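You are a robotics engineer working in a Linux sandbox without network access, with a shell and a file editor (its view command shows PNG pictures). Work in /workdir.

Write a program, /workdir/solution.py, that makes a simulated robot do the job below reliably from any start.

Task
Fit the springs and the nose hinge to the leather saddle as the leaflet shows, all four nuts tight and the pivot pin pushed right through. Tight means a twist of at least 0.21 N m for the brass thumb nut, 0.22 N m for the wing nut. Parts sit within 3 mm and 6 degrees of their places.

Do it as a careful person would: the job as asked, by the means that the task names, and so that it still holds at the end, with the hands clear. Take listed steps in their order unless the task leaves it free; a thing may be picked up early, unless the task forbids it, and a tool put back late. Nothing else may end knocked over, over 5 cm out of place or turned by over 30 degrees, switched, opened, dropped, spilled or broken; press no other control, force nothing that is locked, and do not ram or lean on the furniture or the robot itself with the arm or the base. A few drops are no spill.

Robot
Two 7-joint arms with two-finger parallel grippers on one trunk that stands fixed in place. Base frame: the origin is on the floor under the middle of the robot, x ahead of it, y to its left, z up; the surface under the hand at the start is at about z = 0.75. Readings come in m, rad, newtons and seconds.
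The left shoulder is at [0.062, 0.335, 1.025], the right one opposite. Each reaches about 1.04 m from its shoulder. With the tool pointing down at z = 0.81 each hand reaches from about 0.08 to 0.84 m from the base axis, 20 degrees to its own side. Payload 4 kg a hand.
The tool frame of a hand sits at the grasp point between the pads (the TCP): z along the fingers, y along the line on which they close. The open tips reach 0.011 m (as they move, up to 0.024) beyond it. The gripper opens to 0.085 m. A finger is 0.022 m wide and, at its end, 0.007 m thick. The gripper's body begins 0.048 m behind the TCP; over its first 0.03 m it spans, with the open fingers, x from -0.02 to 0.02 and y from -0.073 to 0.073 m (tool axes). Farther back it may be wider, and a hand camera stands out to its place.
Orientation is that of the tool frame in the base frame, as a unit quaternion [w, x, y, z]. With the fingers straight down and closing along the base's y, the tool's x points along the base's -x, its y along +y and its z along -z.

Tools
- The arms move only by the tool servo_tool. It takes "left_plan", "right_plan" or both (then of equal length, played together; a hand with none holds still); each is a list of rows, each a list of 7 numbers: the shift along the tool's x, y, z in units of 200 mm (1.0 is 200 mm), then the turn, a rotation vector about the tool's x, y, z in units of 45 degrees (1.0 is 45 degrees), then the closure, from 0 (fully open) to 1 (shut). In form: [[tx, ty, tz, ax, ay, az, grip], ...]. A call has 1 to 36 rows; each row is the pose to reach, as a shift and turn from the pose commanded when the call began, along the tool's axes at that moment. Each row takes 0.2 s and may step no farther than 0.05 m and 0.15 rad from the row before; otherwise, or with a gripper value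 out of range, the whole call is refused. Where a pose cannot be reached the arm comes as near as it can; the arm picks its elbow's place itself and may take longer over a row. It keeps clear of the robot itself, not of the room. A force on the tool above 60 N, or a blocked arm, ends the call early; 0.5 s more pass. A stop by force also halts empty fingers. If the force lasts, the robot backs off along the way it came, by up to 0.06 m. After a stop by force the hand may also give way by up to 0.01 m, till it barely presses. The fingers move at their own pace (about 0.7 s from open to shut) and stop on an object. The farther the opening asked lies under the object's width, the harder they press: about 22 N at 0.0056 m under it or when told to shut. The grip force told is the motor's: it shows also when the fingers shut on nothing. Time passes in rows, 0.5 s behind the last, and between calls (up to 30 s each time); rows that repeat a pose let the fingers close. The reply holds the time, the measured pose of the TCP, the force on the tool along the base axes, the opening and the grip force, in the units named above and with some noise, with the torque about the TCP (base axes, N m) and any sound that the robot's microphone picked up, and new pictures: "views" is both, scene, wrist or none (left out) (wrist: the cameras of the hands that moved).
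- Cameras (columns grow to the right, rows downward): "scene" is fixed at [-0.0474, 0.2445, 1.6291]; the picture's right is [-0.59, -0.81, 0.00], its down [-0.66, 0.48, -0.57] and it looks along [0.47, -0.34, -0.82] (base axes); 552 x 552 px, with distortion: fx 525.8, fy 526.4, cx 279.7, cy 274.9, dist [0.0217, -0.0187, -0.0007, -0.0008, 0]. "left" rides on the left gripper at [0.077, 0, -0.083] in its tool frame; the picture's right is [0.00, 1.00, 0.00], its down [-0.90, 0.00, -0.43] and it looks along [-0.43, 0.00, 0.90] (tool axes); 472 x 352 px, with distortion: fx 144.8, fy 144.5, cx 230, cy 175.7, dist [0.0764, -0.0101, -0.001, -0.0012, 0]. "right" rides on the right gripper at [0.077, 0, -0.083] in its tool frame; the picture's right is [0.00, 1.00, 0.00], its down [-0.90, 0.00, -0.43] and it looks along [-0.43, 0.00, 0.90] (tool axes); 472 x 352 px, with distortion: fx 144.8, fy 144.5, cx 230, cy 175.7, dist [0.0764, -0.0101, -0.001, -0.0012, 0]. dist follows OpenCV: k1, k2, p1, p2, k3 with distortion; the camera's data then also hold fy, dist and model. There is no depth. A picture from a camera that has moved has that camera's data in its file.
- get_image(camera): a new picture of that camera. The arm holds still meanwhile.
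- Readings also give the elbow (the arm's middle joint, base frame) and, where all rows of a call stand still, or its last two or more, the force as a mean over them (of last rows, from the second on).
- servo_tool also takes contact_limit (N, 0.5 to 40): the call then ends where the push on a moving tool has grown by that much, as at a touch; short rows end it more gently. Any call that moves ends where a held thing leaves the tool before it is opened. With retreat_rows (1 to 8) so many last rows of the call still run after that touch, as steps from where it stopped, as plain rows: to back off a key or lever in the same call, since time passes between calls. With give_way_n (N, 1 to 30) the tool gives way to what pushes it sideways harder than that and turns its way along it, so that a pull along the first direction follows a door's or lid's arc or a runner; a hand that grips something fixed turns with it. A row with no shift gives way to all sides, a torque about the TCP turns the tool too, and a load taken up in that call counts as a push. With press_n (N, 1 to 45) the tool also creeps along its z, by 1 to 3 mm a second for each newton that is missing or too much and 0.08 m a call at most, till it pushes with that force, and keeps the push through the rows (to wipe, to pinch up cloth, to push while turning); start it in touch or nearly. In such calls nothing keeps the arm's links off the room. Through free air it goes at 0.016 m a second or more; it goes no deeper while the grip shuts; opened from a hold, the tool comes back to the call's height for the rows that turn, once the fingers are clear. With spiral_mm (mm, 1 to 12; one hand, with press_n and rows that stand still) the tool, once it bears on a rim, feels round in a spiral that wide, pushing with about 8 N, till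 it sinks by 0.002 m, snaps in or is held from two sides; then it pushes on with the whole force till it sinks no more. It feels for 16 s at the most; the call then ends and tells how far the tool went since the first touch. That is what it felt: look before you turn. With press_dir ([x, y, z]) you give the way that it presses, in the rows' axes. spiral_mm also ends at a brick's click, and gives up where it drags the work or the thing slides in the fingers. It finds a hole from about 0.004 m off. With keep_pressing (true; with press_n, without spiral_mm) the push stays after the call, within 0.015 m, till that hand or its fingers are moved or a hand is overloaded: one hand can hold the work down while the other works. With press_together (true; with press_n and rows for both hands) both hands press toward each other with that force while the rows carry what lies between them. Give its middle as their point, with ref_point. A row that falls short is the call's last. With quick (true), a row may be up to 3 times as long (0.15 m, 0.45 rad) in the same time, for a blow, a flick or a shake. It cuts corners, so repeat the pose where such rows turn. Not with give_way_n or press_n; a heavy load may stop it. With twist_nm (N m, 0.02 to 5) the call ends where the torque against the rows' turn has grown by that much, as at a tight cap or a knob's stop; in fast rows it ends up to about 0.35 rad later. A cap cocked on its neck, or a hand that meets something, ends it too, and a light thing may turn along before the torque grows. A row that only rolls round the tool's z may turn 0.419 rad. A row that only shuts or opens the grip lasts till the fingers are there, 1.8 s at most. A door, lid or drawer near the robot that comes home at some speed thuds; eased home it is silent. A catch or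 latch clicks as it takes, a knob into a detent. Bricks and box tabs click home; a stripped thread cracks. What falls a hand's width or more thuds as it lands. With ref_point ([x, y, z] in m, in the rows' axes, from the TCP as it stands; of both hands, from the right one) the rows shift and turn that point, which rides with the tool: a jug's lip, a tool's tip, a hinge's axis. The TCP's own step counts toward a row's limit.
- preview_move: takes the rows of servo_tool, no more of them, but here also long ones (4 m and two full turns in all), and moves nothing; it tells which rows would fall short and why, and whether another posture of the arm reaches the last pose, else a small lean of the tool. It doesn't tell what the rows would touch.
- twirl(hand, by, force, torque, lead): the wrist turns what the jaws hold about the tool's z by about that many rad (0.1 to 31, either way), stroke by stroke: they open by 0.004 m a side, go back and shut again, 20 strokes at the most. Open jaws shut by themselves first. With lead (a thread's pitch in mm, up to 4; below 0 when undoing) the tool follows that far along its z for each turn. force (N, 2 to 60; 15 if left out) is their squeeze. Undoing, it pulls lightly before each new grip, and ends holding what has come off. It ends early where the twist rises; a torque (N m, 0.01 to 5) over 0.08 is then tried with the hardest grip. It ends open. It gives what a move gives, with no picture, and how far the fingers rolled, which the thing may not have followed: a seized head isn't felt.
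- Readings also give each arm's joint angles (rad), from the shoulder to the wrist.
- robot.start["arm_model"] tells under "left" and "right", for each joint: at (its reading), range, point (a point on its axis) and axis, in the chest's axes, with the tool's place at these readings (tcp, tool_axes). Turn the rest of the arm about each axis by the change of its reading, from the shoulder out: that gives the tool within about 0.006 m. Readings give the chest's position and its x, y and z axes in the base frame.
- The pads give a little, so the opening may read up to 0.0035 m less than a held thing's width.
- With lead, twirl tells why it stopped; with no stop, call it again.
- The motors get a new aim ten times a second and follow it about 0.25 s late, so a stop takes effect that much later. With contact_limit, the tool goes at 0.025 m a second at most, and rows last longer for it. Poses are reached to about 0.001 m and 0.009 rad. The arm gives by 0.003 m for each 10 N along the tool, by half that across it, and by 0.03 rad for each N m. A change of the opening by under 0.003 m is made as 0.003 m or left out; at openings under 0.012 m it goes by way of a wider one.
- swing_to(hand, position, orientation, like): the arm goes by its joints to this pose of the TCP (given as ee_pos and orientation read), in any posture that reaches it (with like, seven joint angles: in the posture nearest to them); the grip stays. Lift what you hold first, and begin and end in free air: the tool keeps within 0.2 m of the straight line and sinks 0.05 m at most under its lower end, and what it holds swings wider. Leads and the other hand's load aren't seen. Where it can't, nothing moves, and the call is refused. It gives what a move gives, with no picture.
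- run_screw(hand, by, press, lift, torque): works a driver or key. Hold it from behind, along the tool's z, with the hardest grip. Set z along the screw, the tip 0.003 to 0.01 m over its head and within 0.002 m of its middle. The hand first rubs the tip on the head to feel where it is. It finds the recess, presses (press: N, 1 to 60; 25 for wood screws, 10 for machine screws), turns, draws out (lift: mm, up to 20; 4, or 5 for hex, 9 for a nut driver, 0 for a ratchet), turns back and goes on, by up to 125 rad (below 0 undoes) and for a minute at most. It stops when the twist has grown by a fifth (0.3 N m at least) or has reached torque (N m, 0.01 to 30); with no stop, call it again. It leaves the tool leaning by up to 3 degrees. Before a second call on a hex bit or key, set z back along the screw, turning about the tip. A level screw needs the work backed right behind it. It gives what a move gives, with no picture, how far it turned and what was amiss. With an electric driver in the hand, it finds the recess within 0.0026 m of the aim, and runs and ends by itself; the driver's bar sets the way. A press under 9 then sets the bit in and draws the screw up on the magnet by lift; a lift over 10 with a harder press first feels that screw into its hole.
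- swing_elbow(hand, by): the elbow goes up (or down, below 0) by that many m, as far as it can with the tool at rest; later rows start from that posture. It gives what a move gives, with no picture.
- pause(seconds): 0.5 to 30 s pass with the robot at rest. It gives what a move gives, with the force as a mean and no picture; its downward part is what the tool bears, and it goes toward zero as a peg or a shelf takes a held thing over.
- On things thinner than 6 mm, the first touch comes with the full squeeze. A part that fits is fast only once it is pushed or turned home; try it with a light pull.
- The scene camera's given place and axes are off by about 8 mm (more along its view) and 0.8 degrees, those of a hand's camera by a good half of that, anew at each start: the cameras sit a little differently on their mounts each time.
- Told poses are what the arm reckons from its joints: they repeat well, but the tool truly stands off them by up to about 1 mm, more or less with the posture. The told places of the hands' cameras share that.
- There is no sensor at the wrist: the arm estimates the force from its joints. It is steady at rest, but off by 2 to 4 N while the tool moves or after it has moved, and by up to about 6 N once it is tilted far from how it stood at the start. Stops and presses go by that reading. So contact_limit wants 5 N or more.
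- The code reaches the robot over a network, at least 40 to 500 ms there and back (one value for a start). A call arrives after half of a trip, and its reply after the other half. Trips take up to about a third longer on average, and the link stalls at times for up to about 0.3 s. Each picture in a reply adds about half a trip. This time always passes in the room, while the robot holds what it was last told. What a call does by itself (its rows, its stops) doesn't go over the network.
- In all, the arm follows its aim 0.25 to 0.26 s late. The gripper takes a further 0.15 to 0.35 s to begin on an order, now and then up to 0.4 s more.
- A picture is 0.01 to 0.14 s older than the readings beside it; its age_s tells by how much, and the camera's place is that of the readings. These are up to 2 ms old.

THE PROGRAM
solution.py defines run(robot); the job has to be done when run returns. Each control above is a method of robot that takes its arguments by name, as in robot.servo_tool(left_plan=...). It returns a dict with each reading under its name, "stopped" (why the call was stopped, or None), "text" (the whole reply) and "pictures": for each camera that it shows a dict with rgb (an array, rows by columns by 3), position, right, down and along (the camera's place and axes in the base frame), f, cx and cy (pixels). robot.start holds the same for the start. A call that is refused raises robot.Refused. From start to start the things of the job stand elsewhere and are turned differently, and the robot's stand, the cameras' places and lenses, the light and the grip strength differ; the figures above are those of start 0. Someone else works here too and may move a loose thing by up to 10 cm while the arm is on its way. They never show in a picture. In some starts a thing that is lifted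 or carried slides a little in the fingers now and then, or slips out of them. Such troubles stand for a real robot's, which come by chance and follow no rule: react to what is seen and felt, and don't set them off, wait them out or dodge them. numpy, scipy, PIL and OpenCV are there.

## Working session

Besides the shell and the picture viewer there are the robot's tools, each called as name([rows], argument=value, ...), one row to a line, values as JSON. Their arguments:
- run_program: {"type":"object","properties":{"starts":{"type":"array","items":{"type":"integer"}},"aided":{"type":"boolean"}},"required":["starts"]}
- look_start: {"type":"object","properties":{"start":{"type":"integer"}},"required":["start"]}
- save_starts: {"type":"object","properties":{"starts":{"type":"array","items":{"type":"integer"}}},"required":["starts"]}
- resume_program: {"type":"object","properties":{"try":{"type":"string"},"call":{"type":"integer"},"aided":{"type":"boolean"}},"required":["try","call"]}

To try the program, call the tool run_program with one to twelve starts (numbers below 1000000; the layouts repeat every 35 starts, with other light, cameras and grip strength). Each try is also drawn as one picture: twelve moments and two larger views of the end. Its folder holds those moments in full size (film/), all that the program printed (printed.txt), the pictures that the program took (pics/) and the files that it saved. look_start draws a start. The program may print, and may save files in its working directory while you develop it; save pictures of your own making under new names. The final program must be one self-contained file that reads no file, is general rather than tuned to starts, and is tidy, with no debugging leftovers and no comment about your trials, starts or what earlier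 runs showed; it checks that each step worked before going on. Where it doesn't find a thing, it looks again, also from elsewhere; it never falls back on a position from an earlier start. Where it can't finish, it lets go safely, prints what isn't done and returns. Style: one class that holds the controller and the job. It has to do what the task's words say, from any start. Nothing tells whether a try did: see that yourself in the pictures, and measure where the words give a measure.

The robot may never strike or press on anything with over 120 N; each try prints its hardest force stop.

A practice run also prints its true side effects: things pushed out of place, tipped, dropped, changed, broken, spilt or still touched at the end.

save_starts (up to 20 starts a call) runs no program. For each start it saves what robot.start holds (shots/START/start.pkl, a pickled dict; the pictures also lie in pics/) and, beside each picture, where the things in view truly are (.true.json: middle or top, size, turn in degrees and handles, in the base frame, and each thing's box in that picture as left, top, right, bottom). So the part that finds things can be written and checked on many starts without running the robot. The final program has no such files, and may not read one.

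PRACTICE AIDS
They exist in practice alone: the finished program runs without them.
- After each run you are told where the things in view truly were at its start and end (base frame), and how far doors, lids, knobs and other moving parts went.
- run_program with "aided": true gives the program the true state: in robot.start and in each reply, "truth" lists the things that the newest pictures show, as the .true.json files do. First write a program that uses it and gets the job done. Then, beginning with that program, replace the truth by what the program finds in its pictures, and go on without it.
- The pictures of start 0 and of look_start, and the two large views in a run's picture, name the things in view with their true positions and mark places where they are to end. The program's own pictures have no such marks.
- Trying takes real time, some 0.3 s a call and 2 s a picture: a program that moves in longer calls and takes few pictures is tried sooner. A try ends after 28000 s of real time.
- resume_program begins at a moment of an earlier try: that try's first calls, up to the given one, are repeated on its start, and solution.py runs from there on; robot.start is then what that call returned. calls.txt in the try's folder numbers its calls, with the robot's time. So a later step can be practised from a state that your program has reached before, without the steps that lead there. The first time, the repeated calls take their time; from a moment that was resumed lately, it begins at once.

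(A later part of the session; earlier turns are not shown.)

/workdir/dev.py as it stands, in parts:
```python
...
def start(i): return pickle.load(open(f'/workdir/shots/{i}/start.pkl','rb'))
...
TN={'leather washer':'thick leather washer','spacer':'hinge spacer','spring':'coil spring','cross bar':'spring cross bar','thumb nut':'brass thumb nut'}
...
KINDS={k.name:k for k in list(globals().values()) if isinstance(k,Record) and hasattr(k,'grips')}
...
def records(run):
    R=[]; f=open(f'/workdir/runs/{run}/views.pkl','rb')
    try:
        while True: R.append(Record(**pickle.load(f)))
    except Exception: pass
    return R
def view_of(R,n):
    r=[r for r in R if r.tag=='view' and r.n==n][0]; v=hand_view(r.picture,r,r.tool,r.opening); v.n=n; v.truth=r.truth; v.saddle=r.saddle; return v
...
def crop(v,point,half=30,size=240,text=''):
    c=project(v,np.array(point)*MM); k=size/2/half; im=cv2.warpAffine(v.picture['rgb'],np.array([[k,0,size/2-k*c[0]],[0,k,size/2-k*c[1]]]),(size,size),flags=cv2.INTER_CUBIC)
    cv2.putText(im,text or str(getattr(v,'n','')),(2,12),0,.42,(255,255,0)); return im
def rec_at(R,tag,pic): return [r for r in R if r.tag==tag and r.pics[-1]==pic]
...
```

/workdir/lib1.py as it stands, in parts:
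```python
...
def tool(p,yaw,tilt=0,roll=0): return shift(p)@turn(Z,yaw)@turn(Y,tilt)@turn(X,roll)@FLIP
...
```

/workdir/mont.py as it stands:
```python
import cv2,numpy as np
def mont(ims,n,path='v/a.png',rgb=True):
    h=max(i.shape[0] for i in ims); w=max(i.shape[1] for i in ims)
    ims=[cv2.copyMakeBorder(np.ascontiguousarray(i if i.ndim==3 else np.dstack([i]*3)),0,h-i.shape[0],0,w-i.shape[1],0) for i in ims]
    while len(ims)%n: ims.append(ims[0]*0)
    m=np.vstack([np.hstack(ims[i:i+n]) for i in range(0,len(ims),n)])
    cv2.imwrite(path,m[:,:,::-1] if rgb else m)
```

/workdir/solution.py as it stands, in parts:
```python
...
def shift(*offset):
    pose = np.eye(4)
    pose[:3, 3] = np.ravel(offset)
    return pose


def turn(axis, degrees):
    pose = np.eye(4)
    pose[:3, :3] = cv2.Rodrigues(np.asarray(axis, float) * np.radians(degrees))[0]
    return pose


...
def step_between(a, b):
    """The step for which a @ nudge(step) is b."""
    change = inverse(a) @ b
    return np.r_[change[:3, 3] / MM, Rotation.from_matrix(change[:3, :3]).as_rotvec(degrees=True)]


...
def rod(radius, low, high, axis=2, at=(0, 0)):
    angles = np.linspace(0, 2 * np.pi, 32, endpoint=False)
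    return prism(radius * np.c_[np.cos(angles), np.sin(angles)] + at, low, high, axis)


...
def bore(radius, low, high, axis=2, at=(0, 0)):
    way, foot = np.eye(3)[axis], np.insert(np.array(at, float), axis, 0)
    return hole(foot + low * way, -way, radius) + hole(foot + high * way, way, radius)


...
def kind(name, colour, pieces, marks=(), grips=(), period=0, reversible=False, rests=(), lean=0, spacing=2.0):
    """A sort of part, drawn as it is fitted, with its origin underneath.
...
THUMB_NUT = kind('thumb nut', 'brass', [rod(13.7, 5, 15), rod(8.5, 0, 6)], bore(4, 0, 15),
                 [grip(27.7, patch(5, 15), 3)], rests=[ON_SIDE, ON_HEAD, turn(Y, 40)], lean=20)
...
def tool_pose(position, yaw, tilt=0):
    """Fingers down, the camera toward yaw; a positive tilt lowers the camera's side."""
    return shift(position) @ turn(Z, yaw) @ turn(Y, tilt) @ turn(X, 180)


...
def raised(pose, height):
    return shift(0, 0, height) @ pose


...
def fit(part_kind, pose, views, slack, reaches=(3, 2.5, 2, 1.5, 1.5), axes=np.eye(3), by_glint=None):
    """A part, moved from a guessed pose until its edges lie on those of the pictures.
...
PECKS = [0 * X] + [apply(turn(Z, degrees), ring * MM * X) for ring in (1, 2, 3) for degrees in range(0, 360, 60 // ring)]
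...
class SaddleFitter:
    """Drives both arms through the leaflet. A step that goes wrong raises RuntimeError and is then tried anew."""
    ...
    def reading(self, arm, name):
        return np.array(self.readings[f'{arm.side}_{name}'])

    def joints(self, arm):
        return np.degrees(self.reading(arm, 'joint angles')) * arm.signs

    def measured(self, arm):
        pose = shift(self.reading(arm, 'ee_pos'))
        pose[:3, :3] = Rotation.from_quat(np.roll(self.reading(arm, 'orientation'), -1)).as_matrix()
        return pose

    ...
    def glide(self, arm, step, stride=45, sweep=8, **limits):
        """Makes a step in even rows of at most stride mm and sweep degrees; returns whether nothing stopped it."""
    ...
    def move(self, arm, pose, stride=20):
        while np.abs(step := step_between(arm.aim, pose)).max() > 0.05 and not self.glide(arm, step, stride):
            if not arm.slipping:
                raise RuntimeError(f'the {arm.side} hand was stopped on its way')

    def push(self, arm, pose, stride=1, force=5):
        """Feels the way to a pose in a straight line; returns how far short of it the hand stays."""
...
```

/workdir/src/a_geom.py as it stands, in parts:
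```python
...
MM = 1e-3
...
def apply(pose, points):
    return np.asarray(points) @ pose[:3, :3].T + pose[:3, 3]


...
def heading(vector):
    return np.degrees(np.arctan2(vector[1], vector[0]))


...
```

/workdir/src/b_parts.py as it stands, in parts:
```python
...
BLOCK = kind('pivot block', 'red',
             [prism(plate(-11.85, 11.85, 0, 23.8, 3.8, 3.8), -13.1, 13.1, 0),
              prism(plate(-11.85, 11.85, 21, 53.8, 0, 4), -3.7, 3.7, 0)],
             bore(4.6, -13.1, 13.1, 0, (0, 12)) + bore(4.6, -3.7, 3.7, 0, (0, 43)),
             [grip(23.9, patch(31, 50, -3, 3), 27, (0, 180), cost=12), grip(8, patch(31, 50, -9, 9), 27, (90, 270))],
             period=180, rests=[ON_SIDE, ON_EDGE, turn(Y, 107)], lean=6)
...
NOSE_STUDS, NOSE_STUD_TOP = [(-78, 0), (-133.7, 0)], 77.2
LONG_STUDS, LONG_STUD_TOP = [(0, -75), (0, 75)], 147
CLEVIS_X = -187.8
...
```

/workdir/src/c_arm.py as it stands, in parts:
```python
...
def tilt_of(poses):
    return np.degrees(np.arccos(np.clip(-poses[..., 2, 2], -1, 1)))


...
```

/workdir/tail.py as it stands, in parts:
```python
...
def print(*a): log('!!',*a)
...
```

```bash
cd /workdir; head -5 runs/042_start70/printed.txt | cut -c1-200; tail -5 runs/042_start70/calls.txt; ls runs/042_start70 runs/041_start70 | head -40 | tr '\n' ' '; awk '$1>=1035 && $1<=1190' runs/041_start70/log.txt | cut -c1-100 | tr -s ' ' | sed 's/push start_nut//'
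```

```text
left 0.00010000000000000286 stopped in row 5 (left hand): the force on the tool changed by as much as was asked; the commanded pose now lies on the row's line, as far along as the tool got
stopped in row 5 (left hand): the force on the tool changed by as much as was asked; the commanded pose now lies on the row's line, as far along as the tool got
0 6.9 [ 0.07 -0.52  0.3   0.   -0.    0.18] [ 0.02 -0.43  0.   -0.04  0.16  0.18]
2 7.1 [-0.8  -0.32  0.2  -0.04  0.16  0.18] [ 0.17 -0.01  0.   -0.04  0.16  0.18]
4 6.0 [-0.03 -0.12  0.2  -0.04  0.16  0.18] [ 0.08 -0.74  0.   -0.04  0.16  0.18]
128 224.7 s servo_tool
129 225.5 s servo_tool
130 229.2 s swing_to
131 231.1 s servo_tool
132 232.1 s servo_tool
runs/041_start70: calls.txt film film.png log.txt pics printed.txt solution.py state0.pkl state1.pkl state10.pkl state11.pkl state12.pkl state13.pkl state14.pkl state15.pkl state16.pkl state17.pkl state2.pkl state3.pkl state4.pkl state5.pkl state6.pkl state7.pkl state8.pkl state9.pkl views.pkl  runs/042_start70: calls.txt film film.png pics printed.txt solution.py 1036 2233  short 6.2 calls 2 [0.9 2.2 0.9]
1040 2239  short 6.1 calls 2 [0.4 1.6 0.8]
1044 2245  short 6.4 calls 2 [-0.5 1.3 0.2]
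1048 2251  short 6.2 calls 2 [0.1 1.7 1.1]
1052 2257  short 6.0 calls 2 [-0.3 2.2 0.3]
1056 2263  short 6.2 calls 2 [0.5 1.2 1.3]
1060 2269  short 6.4 calls 2 [-0.8 1.2 0.1]
1064 2275  short 6.1 calls 2 [0.1 0.8 0.9]
1068 2281  short 6.1 calls 2 [-0.7 1. -0.5]
1072 2287  short 6.2 calls 2 [-0.7 1.8 -0.4]
1076 2293  short 6.1 calls 2 [-1.6 2.2 -0.5]
1080 2299  short 6.2 calls 2 [-1.3 1.3 0.3]
1084 2305  short 6.1 calls 2 [-1.3 -0.2 1.7]
1088 2312  short 6.1 calls 2 [-0.3 0.4 1.4]
1092 2318  short 6.2 calls 2 [ 0.9 0.3 -0.6]
1096 2324  short 5.9 calls 2 [-0.4 1.1 0.5]
1100 2330  short 6.2 calls 2 [-0.4 1.7 0.1]
1104 2336  short 6.1 calls 2 [0.4 0.4 0.6]
1108 2342  short 5.9 calls 2 [-0.5 0.6 0.9]
1112 2348  short 6.0 calls 2 [0.3 0.2 0.6]
1116 2354  short 5.8 calls 2 [0.5 0.3 0.4]
1120 2361  short 6.0 calls 2 [0.1 1.4 0.9]
1124 2367  short 5.9 calls 2 [-1.4 1.7 0.3]
1128 2373  short 6.0 calls 2 [0.4 0.9 0.6]
1132 2379  short 5.9 calls 2 [0. 1.5 1. ]
1136 2386  short 6.0 calls 2 [-0.4 1.4 1.4]
1140 2392  short 6.0 calls 2 [-0.6 0.9 0.5]
1144 2398  short 5.9 calls 2 [0.2 1.6 0.4]
1148 2404  short 6.0 calls 2 [0.4 1.7 0.1]
1152 2411  short 6.0 calls 2 [0.3 0.8 0.3]
1156 2417  short 5.9 calls 2 [ 0.3 0.6 -0.2]
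1160 2423  short 5.7 calls 2 [1. 0.4 0.2]
1164 2429  short 5.9 calls 2 [ 0.9 0.7 -0.1]
1168 2436  short 5.6 calls 2 [-0.3 1.2 0.8]
1172 2442  short 5.8 calls 2 [-0.1 1.8 0. ]
1175 2447  short 0.7 calls 1 [-0.8 3.5 0.3]
1178 2452  short 0.8 calls 1 [-0.3 1.8 0.4]
1181 2457  short 0.7 calls 1 [0.7 1.4 0.9]
1182 2458 !! thumb nut on the left long stud: the thumb nut on the left long stud does not find the 
1187 2466 inhand [-0.6 0.2 0.5 2.1] pic 203
1190 2474 push put_down short 5.3 calls 2 [-0.7 1.1 -0.6]
```

```bash
cd /workdir; cat > /tmp/r3.py <<'E'
exec(open('/workdir/dev.py').read())
for d in sorted(glob.glob('runs/041_*')):
    run=d[5:]; R=records(run); V={r.n:r for r in R if r.tag=='view'}
    L=open(d+'/log.txt').read().split('\n'); pe={}; pic=None
    for l in L:
        if 'inhand' in l: pic=int(l.split()[-1])
        if 'start_nut' in l or 'push insert' in l: pe[pic]=pe.get(pic,0)+1
    for r in R:
        if r.tag=='inhand' and r.kind not in('nose hinge','pivot pin','cross bar') and r.pics[0] in pe:
            v=V[r.pics[0]]; k=KINDS[r.kind]; g=apply(r.guess,k.middle)
            stud=min((apply(v.saddle,np.r_[s,0]*MM) for s in LONG_STUDS+NOSE_STUDS+[(CLEVIS_X,0)]),key=lambda s:np.linalg.norm((s-g)[:2]))
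            e=(g-stud)[:2]*1e3
            if pe[r.pics[0]]>2 or np.linalg.norm(e)>1.5: print(run[-2:],r.kind,v.side[0],r.pics[0],'call',v.call,'pecks',pe[r.pics[0]],e.round(1),'tilt %.1f yaw %.1f'%(tilt_of(r.tool),heading(r.tool[:,0])))
E
python /tmp/r3.py | cut -c1-400; sed -n '1022,1038p' runs/041_start70/calls.txt
```

```text
70 pivot block r 72 call 442 pecks 1 [-1.   1.4] tilt 0.1 yaw -1.5
70 thumb nut l 202 call 1033 pecks 38 [-0.5  0.3] tilt 0.1 yaw 118.8
71 leather washer l 19 call 65 pecks 8 [-0.1 -0.2] tilt 0.2 yaw -89.9
71 spring cup l 118 call 736 pecks 8 [ 0.2 -0.1] tilt 0.2 yaw -135.6
73 spring cup l 96 call 564 pecks 3 [-0.4 -0.3] tilt 20.0 yaw 89.7
73 thumb nut r 134 call 750 pecks 15 [-0.8  0.1] tilt 0.2 yaw 179.9
73 thumb nut l 139 call 885 pecks 38 [0.5 0.6] tilt 0.1 yaw 89.6
73 thumb nut l 145 call 1067 pecks 6 [-0.1  0.3] tilt 0.1 yaw 89.8
77 wing nut r 68 call 352 pecks 38 [-0.1  0.1] tilt 0.2 yaw 149.4
77 pivot block r 82 call 627 pecks 4 [-0.2  2.3] tilt 0.4 yaw -0.5
77 spring cup l 118 call 813 pecks 4 [ 0.2 -0.1] tilt 20.1 yaw 150.0
79 spring l 96 call 551 pecks 7 [-0.2  0.4] tilt 39.9 yaw 60.0
79 spring cup l 108 call 636 pecks 3 [-0.1  0.8] tilt 0.2 yaw 119.7
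79 thumb nut r 140 call 797 pecks 30 [-0.  -0.1] tilt 0.3 yaw -165.9
81 thumb nut l 121 call 676 pecks 6 [-0.2 -0.4] tilt 0.1 yaw 119.3
81 thumb nut l 126 call 776 pecks 5 [-0.1 -0.3] tilt 0.2 yaw 104.7
82 leather washer l 25 call 92 pecks 5 [-0.2  0.2] tilt 0.1 yaw -135.0
82 pivot block r 77 call 480 pecks 1 [-0.3  1.6] tilt 0.0 yaw -1.8
82 leather washer l 119 call 686 pecks 3 [0.1 0. ] tilt 0.1 yaw -135.0
85 spring cup l 112 call 690 pecks 8 [-0.8 -0. ] tilt 9.8 yaw 90.1
1022 2202.8 s get_image
1023 2207.1 s servo_tool
1024 2208.8 s servo_tool
1025 2210.6 s servo_tool
1026 2212.6 s servo_tool
1027 2225.8 s swing_to
1028 2227.2 s servo_tool
1029 2227.3 s get_image
1030 2228.5 s servo_tool
1031 2231.1 s servo_tool
1032 2232.8 s servo_tool
1033 2233.7 s servo_tool
1034 2234.5 s servo_tool
1035 2237.3 s servo_tool
1036 2239.2 s servo_tool
1037 2240.0 s servo_tool
1038 2240.8 s servo_tool
```

```bash
cd /workdir; awk '$1>=607 && $1<=705' runs/041_start77/log.txt | cut -c1-200 | tr -s ' '; echo; awk '$1>=335 && $1<=358' runs/041_start77/log.txt | cut -c1-200 | tr -s ' '; echo;  awk '$1>=1010 && $1<=1036' runs/041_start70/log.txt | cut -c1-200 | tr -s ' '; echo; awk '$1>=870 && $1<=888' runs/041_start73/log.txt | cut -c1-200 | tr -s ' '; grep -c refused runs/041_*/log.txt | tr '\n' ' '
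```

```text
607 1375 saddle [-0.5 -0.6 0.1]
607 1375 clevis [-188.1 -0.1] -0.4
616 1388 pinpoint pivot block 0.54 [ 533.2 -256.2 776.9] tilt 0 roll -0 err[ 0.2 -2.2 -0.1] truetilt 0 pic 80
616 1388 plan pivot block right seat tilt 0/0 cost -13 spare 14 fall 0 w8
621 1401 push take short 0.3 calls 1 [1.5 0.6 1.6]
623 1404 held 8.1 41.4
627 1410 inhand [ 1.8 0.2 -0.2 1.4] pic 82
627 1410 saddle [0.1 0.1 0. ]
633 1424 push insert short 31.9 calls 5 [-0.2 -2.5 0.8]
637 1431 push insert short 33.2 calls 2 [-1. -2. 0.1]
641 1437 push insert short 32.8 calls 2 [ 1.5 -2.7 0.8]
645 1444 push insert short 31.8 calls 2 [-0.2 -1.5 1.9]
647 1446 !! pivot block in the clevis: the right hand did not get where it was sent.
651 1452 inhand [-1. -0.1 -0.3 0.5] pic 83
654 1458 push put_down short 30.5 calls 2 [ 0.5 1.1 -0.1]
666 1477 saddle [ 0.1 -0.1 -0.1]
666 1477 fit is_seated 0.08 [-0.3 -0.7 -0.5 -3.1 -1.2 1.5] pic 86
675 1489 saddle [ 0. 0.1 -0. ]
675 1489 clevis [-188.2 0. ] -0.6
685 1512 pinpoint pivot block 0.57 [465.9 11. 776.9] tilt 0 roll -0 err[-1.1 -1. -0.1] truetilt 0 pic 92
685 1512 plan pivot block left seat tilt 0/0 cost -13 spare 14 fall 0 w8
691 1527 push take short -0.2 calls 1 [-1.7 -1.3 0.8]
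693 1530 held 8.1 42.0
697 1536 inhand [ 1.3 0.9 -1.4 0.4] pic 94
697 1536 saddle [ 0.2 0.2 -0. ]
699 1545 push insert short 3.4 calls 1 [-2.1 0.4 2.3]
702 1549 fit is_seated 0.55 [-0.2 -0.4 -0.1 -3.4 -0.4 -0. ] pic 95
702 1549 SEAT 8 pivot pin through the clevis real 1951

341 830 pinpoint wing nut 0.46 [ 452.9 -282.9 760.5] tilt 0 roll -0 pic 66
341 830 plan wing nut right seat tilt 0/0 cost -6 spare 14 fall 0 w16
346 843 push take short -0.3 calls 1 [0.9 1.8 1.2]
348 846 held 16.8 41.5
352 859 inhand [ 0.7 -0.3 -0.2 0.4] pic 68
352 859 saddle [0.2 0.1 0.2]
355 866 push start_nut short 7.4 calls 2 [0.3 0.7 1.8]

1010 2174 stop twirl the twist at the wrist rose to the torque asked for
1010 2174 twirl 0.3045 ['fingers rolled: 0.035', 'strokes: 2', 'stopped: the twist at the wrist rose to the torque asked for']
1011 2176 SEAT 17 thumb nut on the left long stud real 2732
1022 2193 pinpoint thumb nut 0.46 [508.9 196.3 767.5] tilt 0 roll 0 err[ 1.9 -0.7 0.5] truetilt 0 pic 200
1022 2193 plan thumb nut left seat tilt 0/0 cost -15 spare 14 fall 0 w28
1027 2207 push take short -0.4 calls 1 [ 0.1 1.7 -0.3]
1029 2211 held 27.1 30.9
1033 2227 inhand [-2.4 1.1 1.7 1.3] pic 202
1033 2227 saddle [ 0.1 0.8 -0. ]
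1036 2233 push start_nut short 6.2 calls 2 [0.9 2.2 0.9]

874 2037 pinpoint thumb nut 0.55 [594.9 238.4 767.5] tilt 0 roll 0 err[-1.1 0.4 0.5] truetilt 0 pic 137
874 2037 plan thumb nut left seat tilt 0/0 cost -15 spare 14 fall 0 w28
879 2050 push take short 0.4 calls 1 [ 0.1 0.6 -0.1]
881 2055 held 28.1 41.0
885 2064 inhand [ 0.2 -1. 1.5 1.3] pic 139
885 2064 saddle [0.5 0.2 0.1]
888 2071 push start_nut short 6.4 calls 2 [1.3 0.5 0.9]
runs/041_start70/log.txt:4 runs/041_start71/log.txt:2 runs/041_start73/log.txt:0 runs/041_start75/log.txt:4 runs/041_start77/log.txt:0 runs/041_start78/log.txt:6 runs/041_start79/log.txt:3 runs/041_start80/log.txt:0 runs/041_start81/log.txt:0 runs/041_start82/log.txt:2 runs/041_start83/log.txt:1 runs/041_start85/log.txt:1 
```

```bash
cd /workdir; sed -n 1,100p src/a_geom.py
```

```text
"""Fits the nose hinge and the springs to a leather saddle, in the order of its leaflet.

Parts are found by fitting solid models of them to the pictures of the hand cameras.
Poses are 4 x 4 matrices in metres; drawings of parts are in millimetres, angles in degrees.
"""
import collections
import functools
import itertools
from types import SimpleNamespace as Record

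import cv2
import numpy as np
from scipy.optimize import least_squares
from scipy.spatial import ConvexHull, cKDTree
from scipy.spatial.transform import Rotation

MM = 1e-3
TABLE = 0.75
X, Y, Z = np.eye(3)


# ---------------------------------------------------------------- poses

def shift(*offset):
    pose = np.eye(4)
    pose[:3, 3] = np.ravel(offset)
    return pose


def turn(axis, degrees):
    pose = np.eye(4)
    pose[:3, :3] = cv2.Rodrigues(np.asarray(axis, float) * np.radians(degrees))[0]
    return pose


def nudge(step):
    """The pose of a small step: three shifts in mm and a rotation vector in degrees."""
    return shift(np.asarray(step[:3]) * MM) @ turn(step[3:], 1)


def step_between(a, b):
    """The step for which a @ nudge(step) is b."""
    change = inverse(a) @ b
    return np.r_[change[:3, 3] / MM, Rotation.from_matrix(change[:3, :3]).as_rotvec(degrees=True)]


def inverse(pose):
    back = np.eye(4)
    back[:3, :3] = pose[:3, :3].T
    back[:3, 3] = -pose[:3, 3] @ pose[:3, :3]
    return back


def apply(pose, points):
    return np.asarray(points) @ pose[:3, :3].T + pose[:3, 3]


def unit(vectors):
    return vectors / np.maximum(np.linalg.norm(vectors, axis=-1, keepdims=True), 1e-12)


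def heading(vector):
    return np.degrees(np.arctan2(vector[1], vector[0]))


def angle_between(a, b):
    return np.degrees(np.arccos(np.clip(a @ b, -1, 1)))


def first(items):
    return items[0]


def wrap(degrees):
    return (degrees + 180) % 360 - 180


# ---------------------------------------------------------------- solid models

def prism(outline, low, high, axis=2):
    """Corners of a convex outline drawn out along an axis."""
    return np.vstack([np.insert(np.array(outline, float), axis, level, axis=1) for level in (low, high)])


def rod(radius, low, high, axis=2, at=(0, 0)):
    angles = np.linspace(0, 2 * np.pi, 32, endpoint=False)
    return prism(radius * np.c_[np.cos(angles), np.sin(angles)] + at, low, high, axis)


def plate(a0, a1, b0, b1, low_chamfer=0, high_chamfer=0):
    """Outline of a rectangle with chamfers at the corners of its sides b0 and b1."""
    c, d = low_chamfer, high_chamfer
    return [(a0, b0 + c), (a0 + c, b0), (a1 - c, b0), (a1, b0 + c),
            (a1, b1 - d), (a1 - d, b1), (a0 + d, b1), (a0, b1 - d)]


def hole(centre, normal, radius):
    """The rim of a round opening in a face, as marks."""
    spokes = [apply(turn(normal, degrees), np.roll(normal, 1)) * radius for degrees in range(0, 360, 18)]
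    return [(centre + spoke, np.cross(normal, spoke) * np.pi / 10, normal, 0) for spoke in spokes]
```

```bash
cd /workdir; cat > /tmp/r4.py <<'E'
exec(open('/workdir/dev.py').read())
R=records('041_start77'); ims=[]
for n in (82,83,94):
    v=view_of(R,n); r=rec_at(R,'inhand',n)[0]
    print(n,v.side,v.tool[:3,3]*1e3,heading(v.tool[:,0]),apply(r.pose,BLOCK.middle)*1e3,[t for t in v.truth if t['name']=='pivot block'], np.linalg.svd(v.saddle[:3,:3])[1]-1)
    ims.append(cv2.resize(v.picture['rgb'],None,fx=1,fy=1))
mont(ims,3)
for run in ('041_start70','041_start79'):
    R=records(run); print([ '%.0e'%abs(np.linalg.svd(r.saddle[:3,:3])[1]-1).max() for r in R if r.tag=='view'][::20])
E
python /tmp/r4.py; sed -n '622,660p' runs/041_start77/calls.txt | tr '\n' ';'
```

```text
82 right [517.4 -70.1 914. ] -0.4590536030013514 [519.6  -70.2  888.15] [{'name': 'pivot block', 'centre': [0.517, -0.071, 0.868], 'size': [0.027, 0.024, 0.054], 'yaw': 89.0, 'tilt': 3, 'foot_top_z': [0.84, 0.895]}] [ 0. -0. -0.]
83 right [466.2  16.3 832.1] -0.35025364011910887 [468.    16.4  806.58] [{'name': 'pivot block', 'centre': [0.465, 0.014, 0.786], 'size': [0.027, 0.024, 0.054], 'yaw': 89.0, 'tilt': 7, 'foot_top_z': [0.758, 0.814]}] [ 0. -0. -0.]
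94 left [515.7 -71.8 905.8] -0.6877723252927572 [516.85 -72.75 881.28] [{'name': 'pivot block', 'centre': [0.517, -0.072, 0.88], 'size': [0.027, 0.024, 0.054], 'yaw': 89.0, 'tilt': 0, 'foot_top_z': [0.853, 0.907]}] [ 0. -0. -0.]
['0e+00', '2e-16', '6e-15', '5e-14', '4e-12', '1e-10', '1e-09', '9e-09', '8e-08', '7e-06', '6e-05']
['0e+00', '4e-16', '7e-15', '6e-14', '5e-12', '5e-11', '4e-09', '1e-07']
622 1402.4 s servo_tool;623 1404.5 s servo_tool;624 1406.3 s servo_tool;625 1408.6 s swing_to;626 1410.2 s servo_tool;627 1410.6 s get_image;628 1412.3 s servo_tool;629 1415.0 s servo_tool;630 1417.3 s servo_tool;631 1420.0 s servo_tool;632 1422.1 s servo_tool;633 1424.1 s servo_tool;634 1425.2 s servo_tool;635 1426.4 s servo_tool;636 1428.6 s servo_tool;637 1430.6 s servo_tool;638 1431.7 s servo_tool;639 1432.9 s servo_tool;640 1435.2 s servo_tool;641 1437.0 s servo_tool;642 1438.2 s servo_tool;643 1439.3 s servo_tool;644 1441.8 s servo_tool;645 1443.8 s servo_tool;646 1445.0 s servo_tool;647 1446.1 s servo_tool;648 1447.7 s servo_tool;649 1449.5 s swing_to;650 1452.2 s servo_tool;651 1452.7 s get_image;652 1454.3 s servo_tool;653 1456.2 s servo_tool;654 1458.2 s servo_tool;655 1459.8 s servo_tool;656 1461.3 s servo_tool;657 1462.8 s servo_tool;658 1466.4 s swing_to;659 1468.3 s servo_tool;660 1468.8 s get_image;
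```

View /workdir/v/a.png

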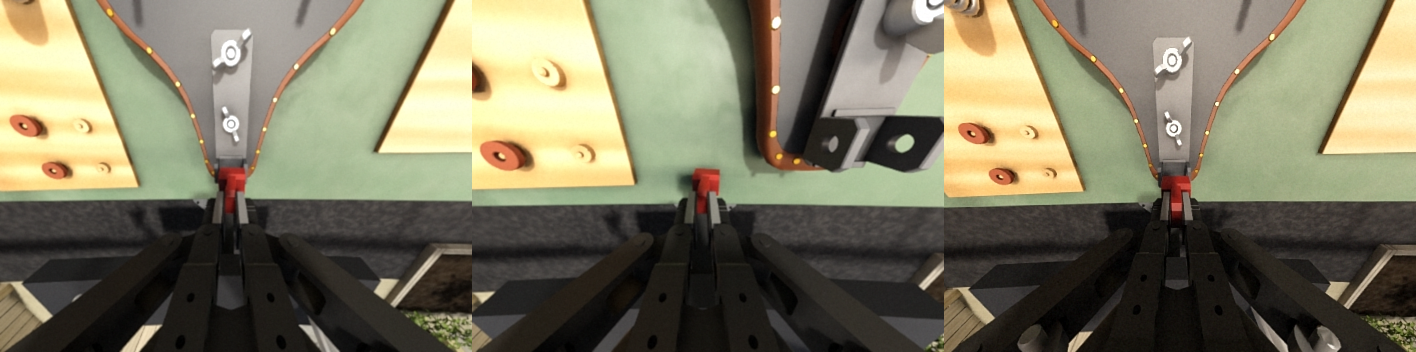

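```bash
cd /workdir
cat > /tmp/exp1.py <<'E'

np.set_printoptions(suppress=True, linewidth=200, precision=2)
def run(robot):
    F=SaddleFitter(robot); a=F.arms[1]; a.opening=0
    def show(t): m=F.measured(a); print(t,m[:3,3]*1e3,m[:3,2]*57.3,'yaw %.1f'%heading(m[:,0]),F.joints(a).round(),F.reading(a,'grip_width'),F.reading(a,'contact_force'))
    show('start'); print(robot.start['stopped'])
    r=robot.get_image(camera='right'); print([(t['name'],t['centre'],t['tilt']) for t in r['truth'] if t['name'] in('wing nut','hinge spacer')])
    p=a.aim
    for k in range(6):
        F.move(a,raised(p,.004),5); F.push(a,raised(p,-.007)); show(k)
    F.move(a,raised(p,.02),5)
E
cat src/*.py /tmp/exp1.py > solution.py; python - <<'E'
exec(open('/workdir/dev.py').read())
R=records('041_start77')
for n in (68,74):
    v=view_of(R,n); print(v.tool[:3,3]*1e3,v.tool[:3,2]*57.3,heading(v.tool[:,0]))
E
```

```text
[628.3 -71.7 865.9] [ -0.14  -0.08 -57.3 ] 149.39925256594478
[628.3 -72.6 866.4] [  0.22  -0.06 -57.3 ] 149.73093435792555
```

resume_program(try="041_start77", call=503, aided=true)

```text
start 77: the program ran to its end; ended at 1165 s after 20 calls; force stops 0; side effects: seat wing0 is still touched; picture: runs/043_start77/film.png
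truly, at the start (base frame, m): coil spring middle [0.693, 0.142, 0.794], turned -88.0 degrees; spring cup middle [0.683, 0.407, 0.757], turned -22.0 degrees; thick leather washer middle [0.556, 0.203, 0.77], turned -88.0 degrees; coil spring middle [0.851, 0.169, 0.784], turned -160.0 degrees; spring cup middle [0.594, 0.424, 0.757], turned 67.0 degrees; thick leather washer middle [0.558, 0.138, 0.77], turned -88.0 degrees; spring cross bar middle [0.584, -0.536, 0.766], turned -1.0 degrees; thick leather washer middle [0.491, 0.201, 0.77], turned -88.0 degrees; hinge spacer middle [0.677, 0.24, 0.765], turned 2.0 degrees; thick leather washer middle [0.493, 0.136, 0.77], turned -88.0 degrees; hinge spacer middle [0.762, 0.202, 0.755], turned 94.0 degrees; nose hinge middle [0.62, -0.42, 0.782], turned -91.0 degrees; pivot block middle [0.533, -0.254, 0.777], turned 90.0 degrees; pivot pin middle [0.755, -0.367, 0.78], turned -91.0 degrees; brass thumb nut middle [0.689, 0.284, 0.767], turned -88.0 degrees; brass thumb nut middle [0.621, 0.282, 0.767], turned -88.0 degrees
truly, at the end (base frame, m): coil spring middle [0.693, 0.142, 0.794], turned -88.0 degrees; spring cup middle [0.683, 0.407, 0.757], turned -22.0 degrees; thick leather washer middle [0.556, 0.203, 0.77], turned -88.0 degrees; coil spring middle [0.851, 0.169, 0.784], turned -160.0 degrees; spring cup middle [0.594, 0.424, 0.757], turned 67.0 degrees; thick leather washer middle [0.627, -0.07, 0.799], turned -21.0 degrees; spring cross bar middle [0.584, -0.536, 0.766], turned -1.0 degrees; thick leather washer middle [0.491, 0.201, 0.77], turned -88.0 degrees; hinge spacer middle [0.572, -0.071, 0.807], turned -34.0 degrees; thick leather washer middle [0.571, -0.071, 0.799], turned -32.0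 degrees; hinge spacer middle [0.628, -0.071, 0.807], turned 98.0 degrees; nose hinge middle [0.573, -0.071, 0.827], turned -91.0 degrees; pivot block middle [0.533, -0.254, 0.777], turned 90.0 degrees; pivot pin middle [0.755, -0.367, 0.78], turned -91.0 degrees; brass thumb nut middle [0.689, 0.284, 0.767], turned -88.0 degrees; brass thumb nut middle [0.621, 0.282, 0.767], turned -88.0 degrees
start [635.  -72.1 854.1] [  0.52  -0.26 -57.3 ] yaw 149.9 [  22.   53.    4.   58.   -4.   68. -123.] 0.0168 [ 1.5 -1.3  2.3]
stopped in row 6 (right hand): the force on the tool changed by as much as was asked; the commanded pose now lies on the row's line, as far along as the tool got
[('hinge spacer', [0.572, -0.071, 0.807], 0), ('hinge spacer', [0.628, -0.071, 0.807], 0)]
0 [635.  -72.  854.2] [  0.52  -0.26 -57.3 ] yaw 149.9 [  22.   53.    5.   58.   -5.   68. -123.] 0.0168 [1.  0.5 4.3]
1 [634.9 -72.  853.9] [  0.52  -0.26 -57.3 ] yaw 149.9 [  22.   53.    5.   58.   -5.   68. -123.] 0.0168 [1.7 1.4 3.3]
2 [635.  -71.8 854. ] [  0.52  -0.26 -57.3 ] yaw 149.9 [  22.   53.    5.   58.   -5.   68. -123.] 0.0168 [0.4 2.  2.3]
3 [634.9 -71.6 854.2] [  0.52  -0.26 -57.3 ] yaw 149.9 [  22.   53.    5.   58.   -5.   68. -123.] 0.0168 [ 1.8 -0.3  1.4]
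4 [635.  -71.6 854.1] [  0.52  -0.26 -57.3 ] yaw 149.9 [  22.   53.    5.   58.   -5.   68. -123.] 0.0168 [-0.1 -0.7 -0.4]
5 [635.4 -72.4 853.9] [  0.52  -0.26 -57.3 ] yaw 149.9 [  22.   53.    6.   58.   -5.   68. -123.] 0.0168 [ 1.4 -1.6  0.9]
```

```bash
cd /workdir; cat > /tmp/exp1.py <<'E'

np.set_printoptions(suppress=True, linewidth=200, precision=2)
def run(robot):
    F=SaddleFitter(robot); a=F.arms[1]; a.opening=0
    p0=a.aim; F.move(a,raised(p0,.004),5); p0=shift(-.002,0,0)@p0; T=set()
    for tilt,ring in ((0,0),(1.5,0),(0,1)):
        p=p0@turn(Y,tilt); print('tilt',tilt,'ring',ring)
        for k in range(13):
            o=PECKS[1+k%6]*ring
            F.move(a,shift(o+.004*Z)@p,5); F.push(a,shift(o-.007*Z)@p); T.add(F.readings['stopped']); F.move(a,shift(o+.004*Z)@p,5)
            if k%3==0: print(k,step_between(a.aim,F.measured(a)))
        p0=shift(a.aim[:3,3]-F.measured(a)[:3,3])@p0
    print([t and t[:16]+t[80:] for t in T])
    F.move(a,raised(p,.02),5)
E
cat src/*.py /tmp/exp1.py > solution.py
```

```text
(no output)
```

resume_program(try="041_start77", call=503)

```text
start 77: the program ran to its end; ended at 1382 s after 134 calls; force stops 0; side effects: seat wing0 is still touched; picture: runs/044_start77/film.png
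truly, at the start (base frame, m): coil spring middle [0.693, 0.142, 0.794], turned -88.0 degrees; spring cup middle [0.683, 0.407, 0.757], turned -22.0 degrees; thick leather washer middle [0.556, 0.203, 0.77], turned -88.0 degrees; coil spring middle [0.851, 0.169, 0.784], turned -160.0 degrees; spring cup middle [0.594, 0.424, 0.757], turned 67.0 degrees; thick leather washer middle [0.558, 0.138, 0.77], turned -88.0 degrees; spring cross bar middle [0.584, -0.536, 0.766], turned -1.0 degrees; thick leather washer middle [0.491, 0.201, 0.77], turned -88.0 degrees; hinge spacer middle [0.677, 0.24, 0.765], turned 2.0 degrees; thick leather washer middle [0.493, 0.136, 0.77], turned -88.0 degrees; hinge spacer middle [0.762, 0.202, 0.755], turned 94.0 degrees; nose hinge middle [0.62, -0.42, 0.782], turned -91.0 degrees; pivot block middle [0.533, -0.254, 0.777], turned 90.0 degrees; pivot pin middle [0.755, -0.367, 0.78], turned -91.0 degrees; brass thumb nut middle [0.689, 0.284, 0.767], turned -88.0 degrees; brass thumb nut middle [0.621, 0.282, 0.767], turned -88.0 degrees
truly, at the end (base frame, m): coil spring middle [0.693, 0.142, 0.794], turned -88.0 degrees; spring cup middle [0.683, 0.407, 0.757], turned -22.0 degrees; thick leather washer middle [0.556, 0.203, 0.77], turned -88.0 degrees; coil spring middle [0.851, 0.169, 0.784], turned -160.0 degrees; spring cup middle [0.594, 0.424, 0.757], turned 67.0 degrees; thick leather washer middle [0.627, -0.07, 0.799], turned -21.0 degrees; spring cross bar middle [0.584, -0.536, 0.766], turned -1.0 degrees; thick leather washer middle [0.491, 0.201, 0.77], turned -88.0 degrees; thick leather washer middle [0.571, -0.071, 0.799], turned -32.0 degrees; nose hinge middle [0.573, -0.071, 0.827], turned -91.0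 degrees; pivot block middle [0.533, -0.254, 0.777], turned 90.0 degrees; brass thumb nut middle [0.689, 0.284, 0.767], turned -88.0 degrees; brass thumb nut middle [0.621, 0.282, 0.767], turned -88.0 degrees; wing nut middle [0.635, -0.073, 0.859], turned 151.0 degrees; wing nut middle [0.571, -0.07, 0.828], turned -156.0 degrees; leather saddle middle [0.633, -0.07, 0.824], turned -90.0 degrees
tilt 0 ring 0
0 [-0.14 -0.04 -0.3   0.   -0.    0.14]
3 [-0.51 -0.28 -0.39  0.    0.    0.  ]
6 [-1.05 -0.2  -0.39  0.17  0.19 -0.  ]
9 [-1.58 -0.13 -0.28  0.17  0.19 -0.  ]
12 [-2.37  0.1   0.32  0.17  0.19 -0.  ]
tilt 1.5 ring 0
0 [-2.09  0.4   0.37  0.11  0.25  0.  ]
3 [-2.27  0.28  0.16 -0.03  0.17  0.  ]
6 [-2.78 -0.01  0.06 -0.03  0.17  0.  ]
9 [-3.26  0.16 -0.25 -0.03  0.17  0.14]
12 [-3.69 -0.17  0.14 -0.03  0.17  0.14]
tilt 0 ring 1
0 [-3.63 -0.09  0.04  0.28  0.16  0.14]
3 [-4.68 -0.29  0.15  0.28  0.16  0.14]
6 [-4.56  0.33 -0.55  0.28  0.16  0.14]
9 [-5.63  0.26 -0.14  0.28  0.16  0.14]
12 [-7.01  0.48 -0.13  0.28  0.16  0.14]
["stopped in row 6sked; the commanded pose now lies on the row's line, as far along as the tool got", "stopped in row 5sked; the commanded pose now lies on the row's line, as far along as the tool got"]
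```

```bash
cd /workdir; cat > /tmp/exp1.py <<'E'

np.set_printoptions(suppress=True, linewidth=200, precision=2)
def run(robot):
    F=SaddleFitter(robot); a=F.arms[1]; a.opening=0
    F.move(a,raised(a.aim,.12))
    def at(span): return tool_pose(a.shoulder+[np.sqrt(span**2-.25**2)*np.cos(.48),np.sqrt(span**2-.25**2)*np.sin(.48),.25-a.hand],150)
    F.move(a,at(.7),10)
    try:
      for span in (.72,.726,.729,.731,.733,.735):
        F.move(a,at(span),2); print(span,step_between(a.aim,F.measured(a)),F.joints(a).round(),F.reading(a,'contact_force'))
        F.glide(a,[0,0,0,0,0,120],sweep=23); print('  ',step_between(a.aim,F.measured(a))); F.glide(a,[0,0,0,0,0,-120],sweep=23)
        p=a.aim; print('  ',F.push(a,raised(p,-.01))); F.move(a,p,5)
    except RuntimeError as e: print(e,[l for l in F.readings['text'].split('\n') if not l.startswith(('left','right_','chest'))])
E
cat src/*.py /tmp/exp1.py > solution.py
cat > /tmp/r5.py <<'E'
exec(open('/workdir/dev.py').read())
C=[];P=[]
for d in sorted(glob.glob('runs/041_*')):
    run=d[5:]; R=records(run); n=0
    for r in R:
        if r.tag=='inhand' and r.kind=='thumb nut' and n<3:
            v=view_of(R,r.pics[0]); g=apply(r.guess,THUMB_NUT.middle)
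            t=min([t for t in v.truth if t['name']==TN[r.kind]],key=lambda t:np.linalg.norm(t['centre']-g)); n+=1
            C.append((v,r.guess,np.array(t['centre']),t['size']))
print(C[0][3]); ims=[crop(c[0],c[2]*1e3,26,260) for c in C[:15:3]]; mont(ims,5)
for rad,lo,hi in ((13.7,5,15),(13.5,5,15),(13.3,5,15),(13.7,5,14),(13.5,5,14),(13.7,6,16),(13.0,5,15)):
    K=kind('thumb nut','brass',[rod(rad,lo,hi),rod(8.5,0,6)],bore(4,0,hi),THUMB_NUT.grips); E=[];S=[]
    for v,g,t,_ in C:
        f=fit(K,g,[v],(2,1,1,.3,2,.3),axes=v.tool[:3,:3]); E.append((apply(f.pose,[0,0,.0072])-t)@v.tool[:3,:3]*1e3); S.append(f.score)
    print(rad,lo,hi,np.mean(E,0),np.std(E,0),'%.3f'%np.mean(S))
E
python /tmp/r5.py
```

```text
[0.028, 0.028, 0.015]
13.7 5 15 [-1.17  0.29  2.18] [0.76 1.11 0.58] 0.468
13.5 5 15 [-0.77  0.29  1.64] [0.77 1.11 0.52] 0.490
13.3 5 15 [-0.28  0.29  1.  ] [0.76 1.12 0.47] 0.504
13.7 5 14 [-0.7   0.28  0.82] [0.78 1.12 0.52] 0.470
13.5 5 14 [-0.27  0.28  0.25] [0.79 1.13 0.46] 0.481
13.7 6 16 [-0.8   0.29  2.73] [0.77 1.11 0.64] 0.458
13.0 5 15 [ 0.51  0.29 -0.05] [0.79 1.11 0.42] 0.506
```

resume_program(try="041_start77", call=503)

```text
start 77: the program ran to its end; ended at 1207 s after 32 calls; force stops 0; side effects: seat wing0 is still touched; picture: runs/045_start77/film.png
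truly, at the start (base frame, m): coil spring middle [0.693, 0.142, 0.794], turned -88.0 degrees; spring cup middle [0.683, 0.407, 0.757], turned -22.0 degrees; thick leather washer middle [0.556, 0.203, 0.77], turned -88.0 degrees; coil spring middle [0.851, 0.169, 0.784], turned -160.0 degrees; spring cup middle [0.594, 0.424, 0.757], turned 67.0 degrees; thick leather washer middle [0.558, 0.138, 0.77], turned -88.0 degrees; spring cross bar middle [0.584, -0.536, 0.766], turned -1.0 degrees; thick leather washer middle [0.491, 0.201, 0.77], turned -88.0 degrees; hinge spacer middle [0.677, 0.24, 0.765], turned 2.0 degrees; thick leather washer middle [0.493, 0.136, 0.77], turned -88.0 degrees; hinge spacer middle [0.762, 0.202, 0.755], turned 94.0 degrees; nose hinge middle [0.62, -0.42, 0.782], turned -91.0 degrees; pivot block middle [0.533, -0.254, 0.777], turned 90.0 degrees; pivot pin middle [0.755, -0.367, 0.78], turned -91.0 degrees; brass thumb nut middle [0.689, 0.284, 0.767], turned -88.0 degrees; brass thumb nut middle [0.621, 0.282, 0.767], turned -88.0 degrees
truly, at the end (base frame, m): coil spring middle [0.693, 0.142, 0.794], turned -88.0 degrees; spring cup middle [0.683, 0.407, 0.757], turned -22.0 degrees; thick leather washer middle [0.556, 0.203, 0.77], turned -88.0 degrees; coil spring middle [0.851, 0.169, 0.784], turned -160.0 degrees; spring cup middle [0.594, 0.424, 0.757], turned 67.0 degrees; thick leather washer middle [0.627, -0.07, 0.799], turned -21.0 degrees; spring cross bar middle [0.584, -0.536, 0.766], turned -1.0 degrees; thick leather washer middle [0.491, 0.201, 0.77], turned -88.0 degrees; thick leather washer middle [0.571, -0.071, 0.799], turned -32.0 degrees; nose hinge middle [0.573, -0.071, 0.827], turned -91.0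 degrees; pivot block middle [0.533, -0.254, 0.777], turned 90.0 degrees; pivot pin middle [0.755, -0.367, 0.78], turned -91.0 degrees; brass thumb nut middle [0.689, 0.284, 0.767], turned -88.0 degrees; brass thumb nut middle [0.621, 0.282, 0.767], turned -88.0 degrees; wing nut middle [0.674, -0.011, 0.949], turned 162.0 degrees; wing nut middle [0.571, -0.07, 0.828], turned -156.0 degrees
0.72 [-0.16 -0.48  0.8   0.   -0.    0.13] [  26.   60.    5.   24.   -5.   96. -121.] [0.9 1.5 0.7]
   [ 0.52  0.29  0.4   0.06 -0.22  0.09]
   6.462034884968659e-08
0.726 [ 0.18 -0.04  0.9   0.06  0.22  0.27] [  25.   63.   16.   17.  -14.  100. -120.] [-0.6 -2.2  1.4]
   [-0.09  0.    0.3   0.14 -0.08 -0.13]
   -9.99353796511393e-05
0.729 [-0.59 -0.03  1.1   0.06  0.22  0.27] [  26.   65.   12.   13.  -11.  103. -121.] [0.4 2.6 3.6]
   [ 0.1  -0.38  0.3   0.06 -0.22 -0.02]
   6.462034884968659e-08
0.731 [-0.43 -0.34  0.7   0.06  0.22  0.02] [  28.   65.   -5.   12.    4.  103. -123.] [-0.3 -0.3 -0.4]
   [ 0.55 -0.14  0.7  -0.05 -0.25 -0.13]
   -9.99353796511393e-05
0.733 [-0.11 -0.16  0.4   0.22 -0.06  0.27] [  28.   67.  -12.    7.   11.  106. -123.] [-1.4  0.7  1.5]
   [ 0.49 -0.42 -0.1   0.28 -0.16 -0.02]
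   6.462034884968659e-08
0.735 [ 0.18  0.16 -0.6  -0.03 -0.11  0.16] [  28.   69.  -28.    2.   28.  109. -123.] [0.1 0.5 0.7]
   [-0.29 -0.43  0.1   0.03 -0.11  0.09]
   0.0005000646203487946
```

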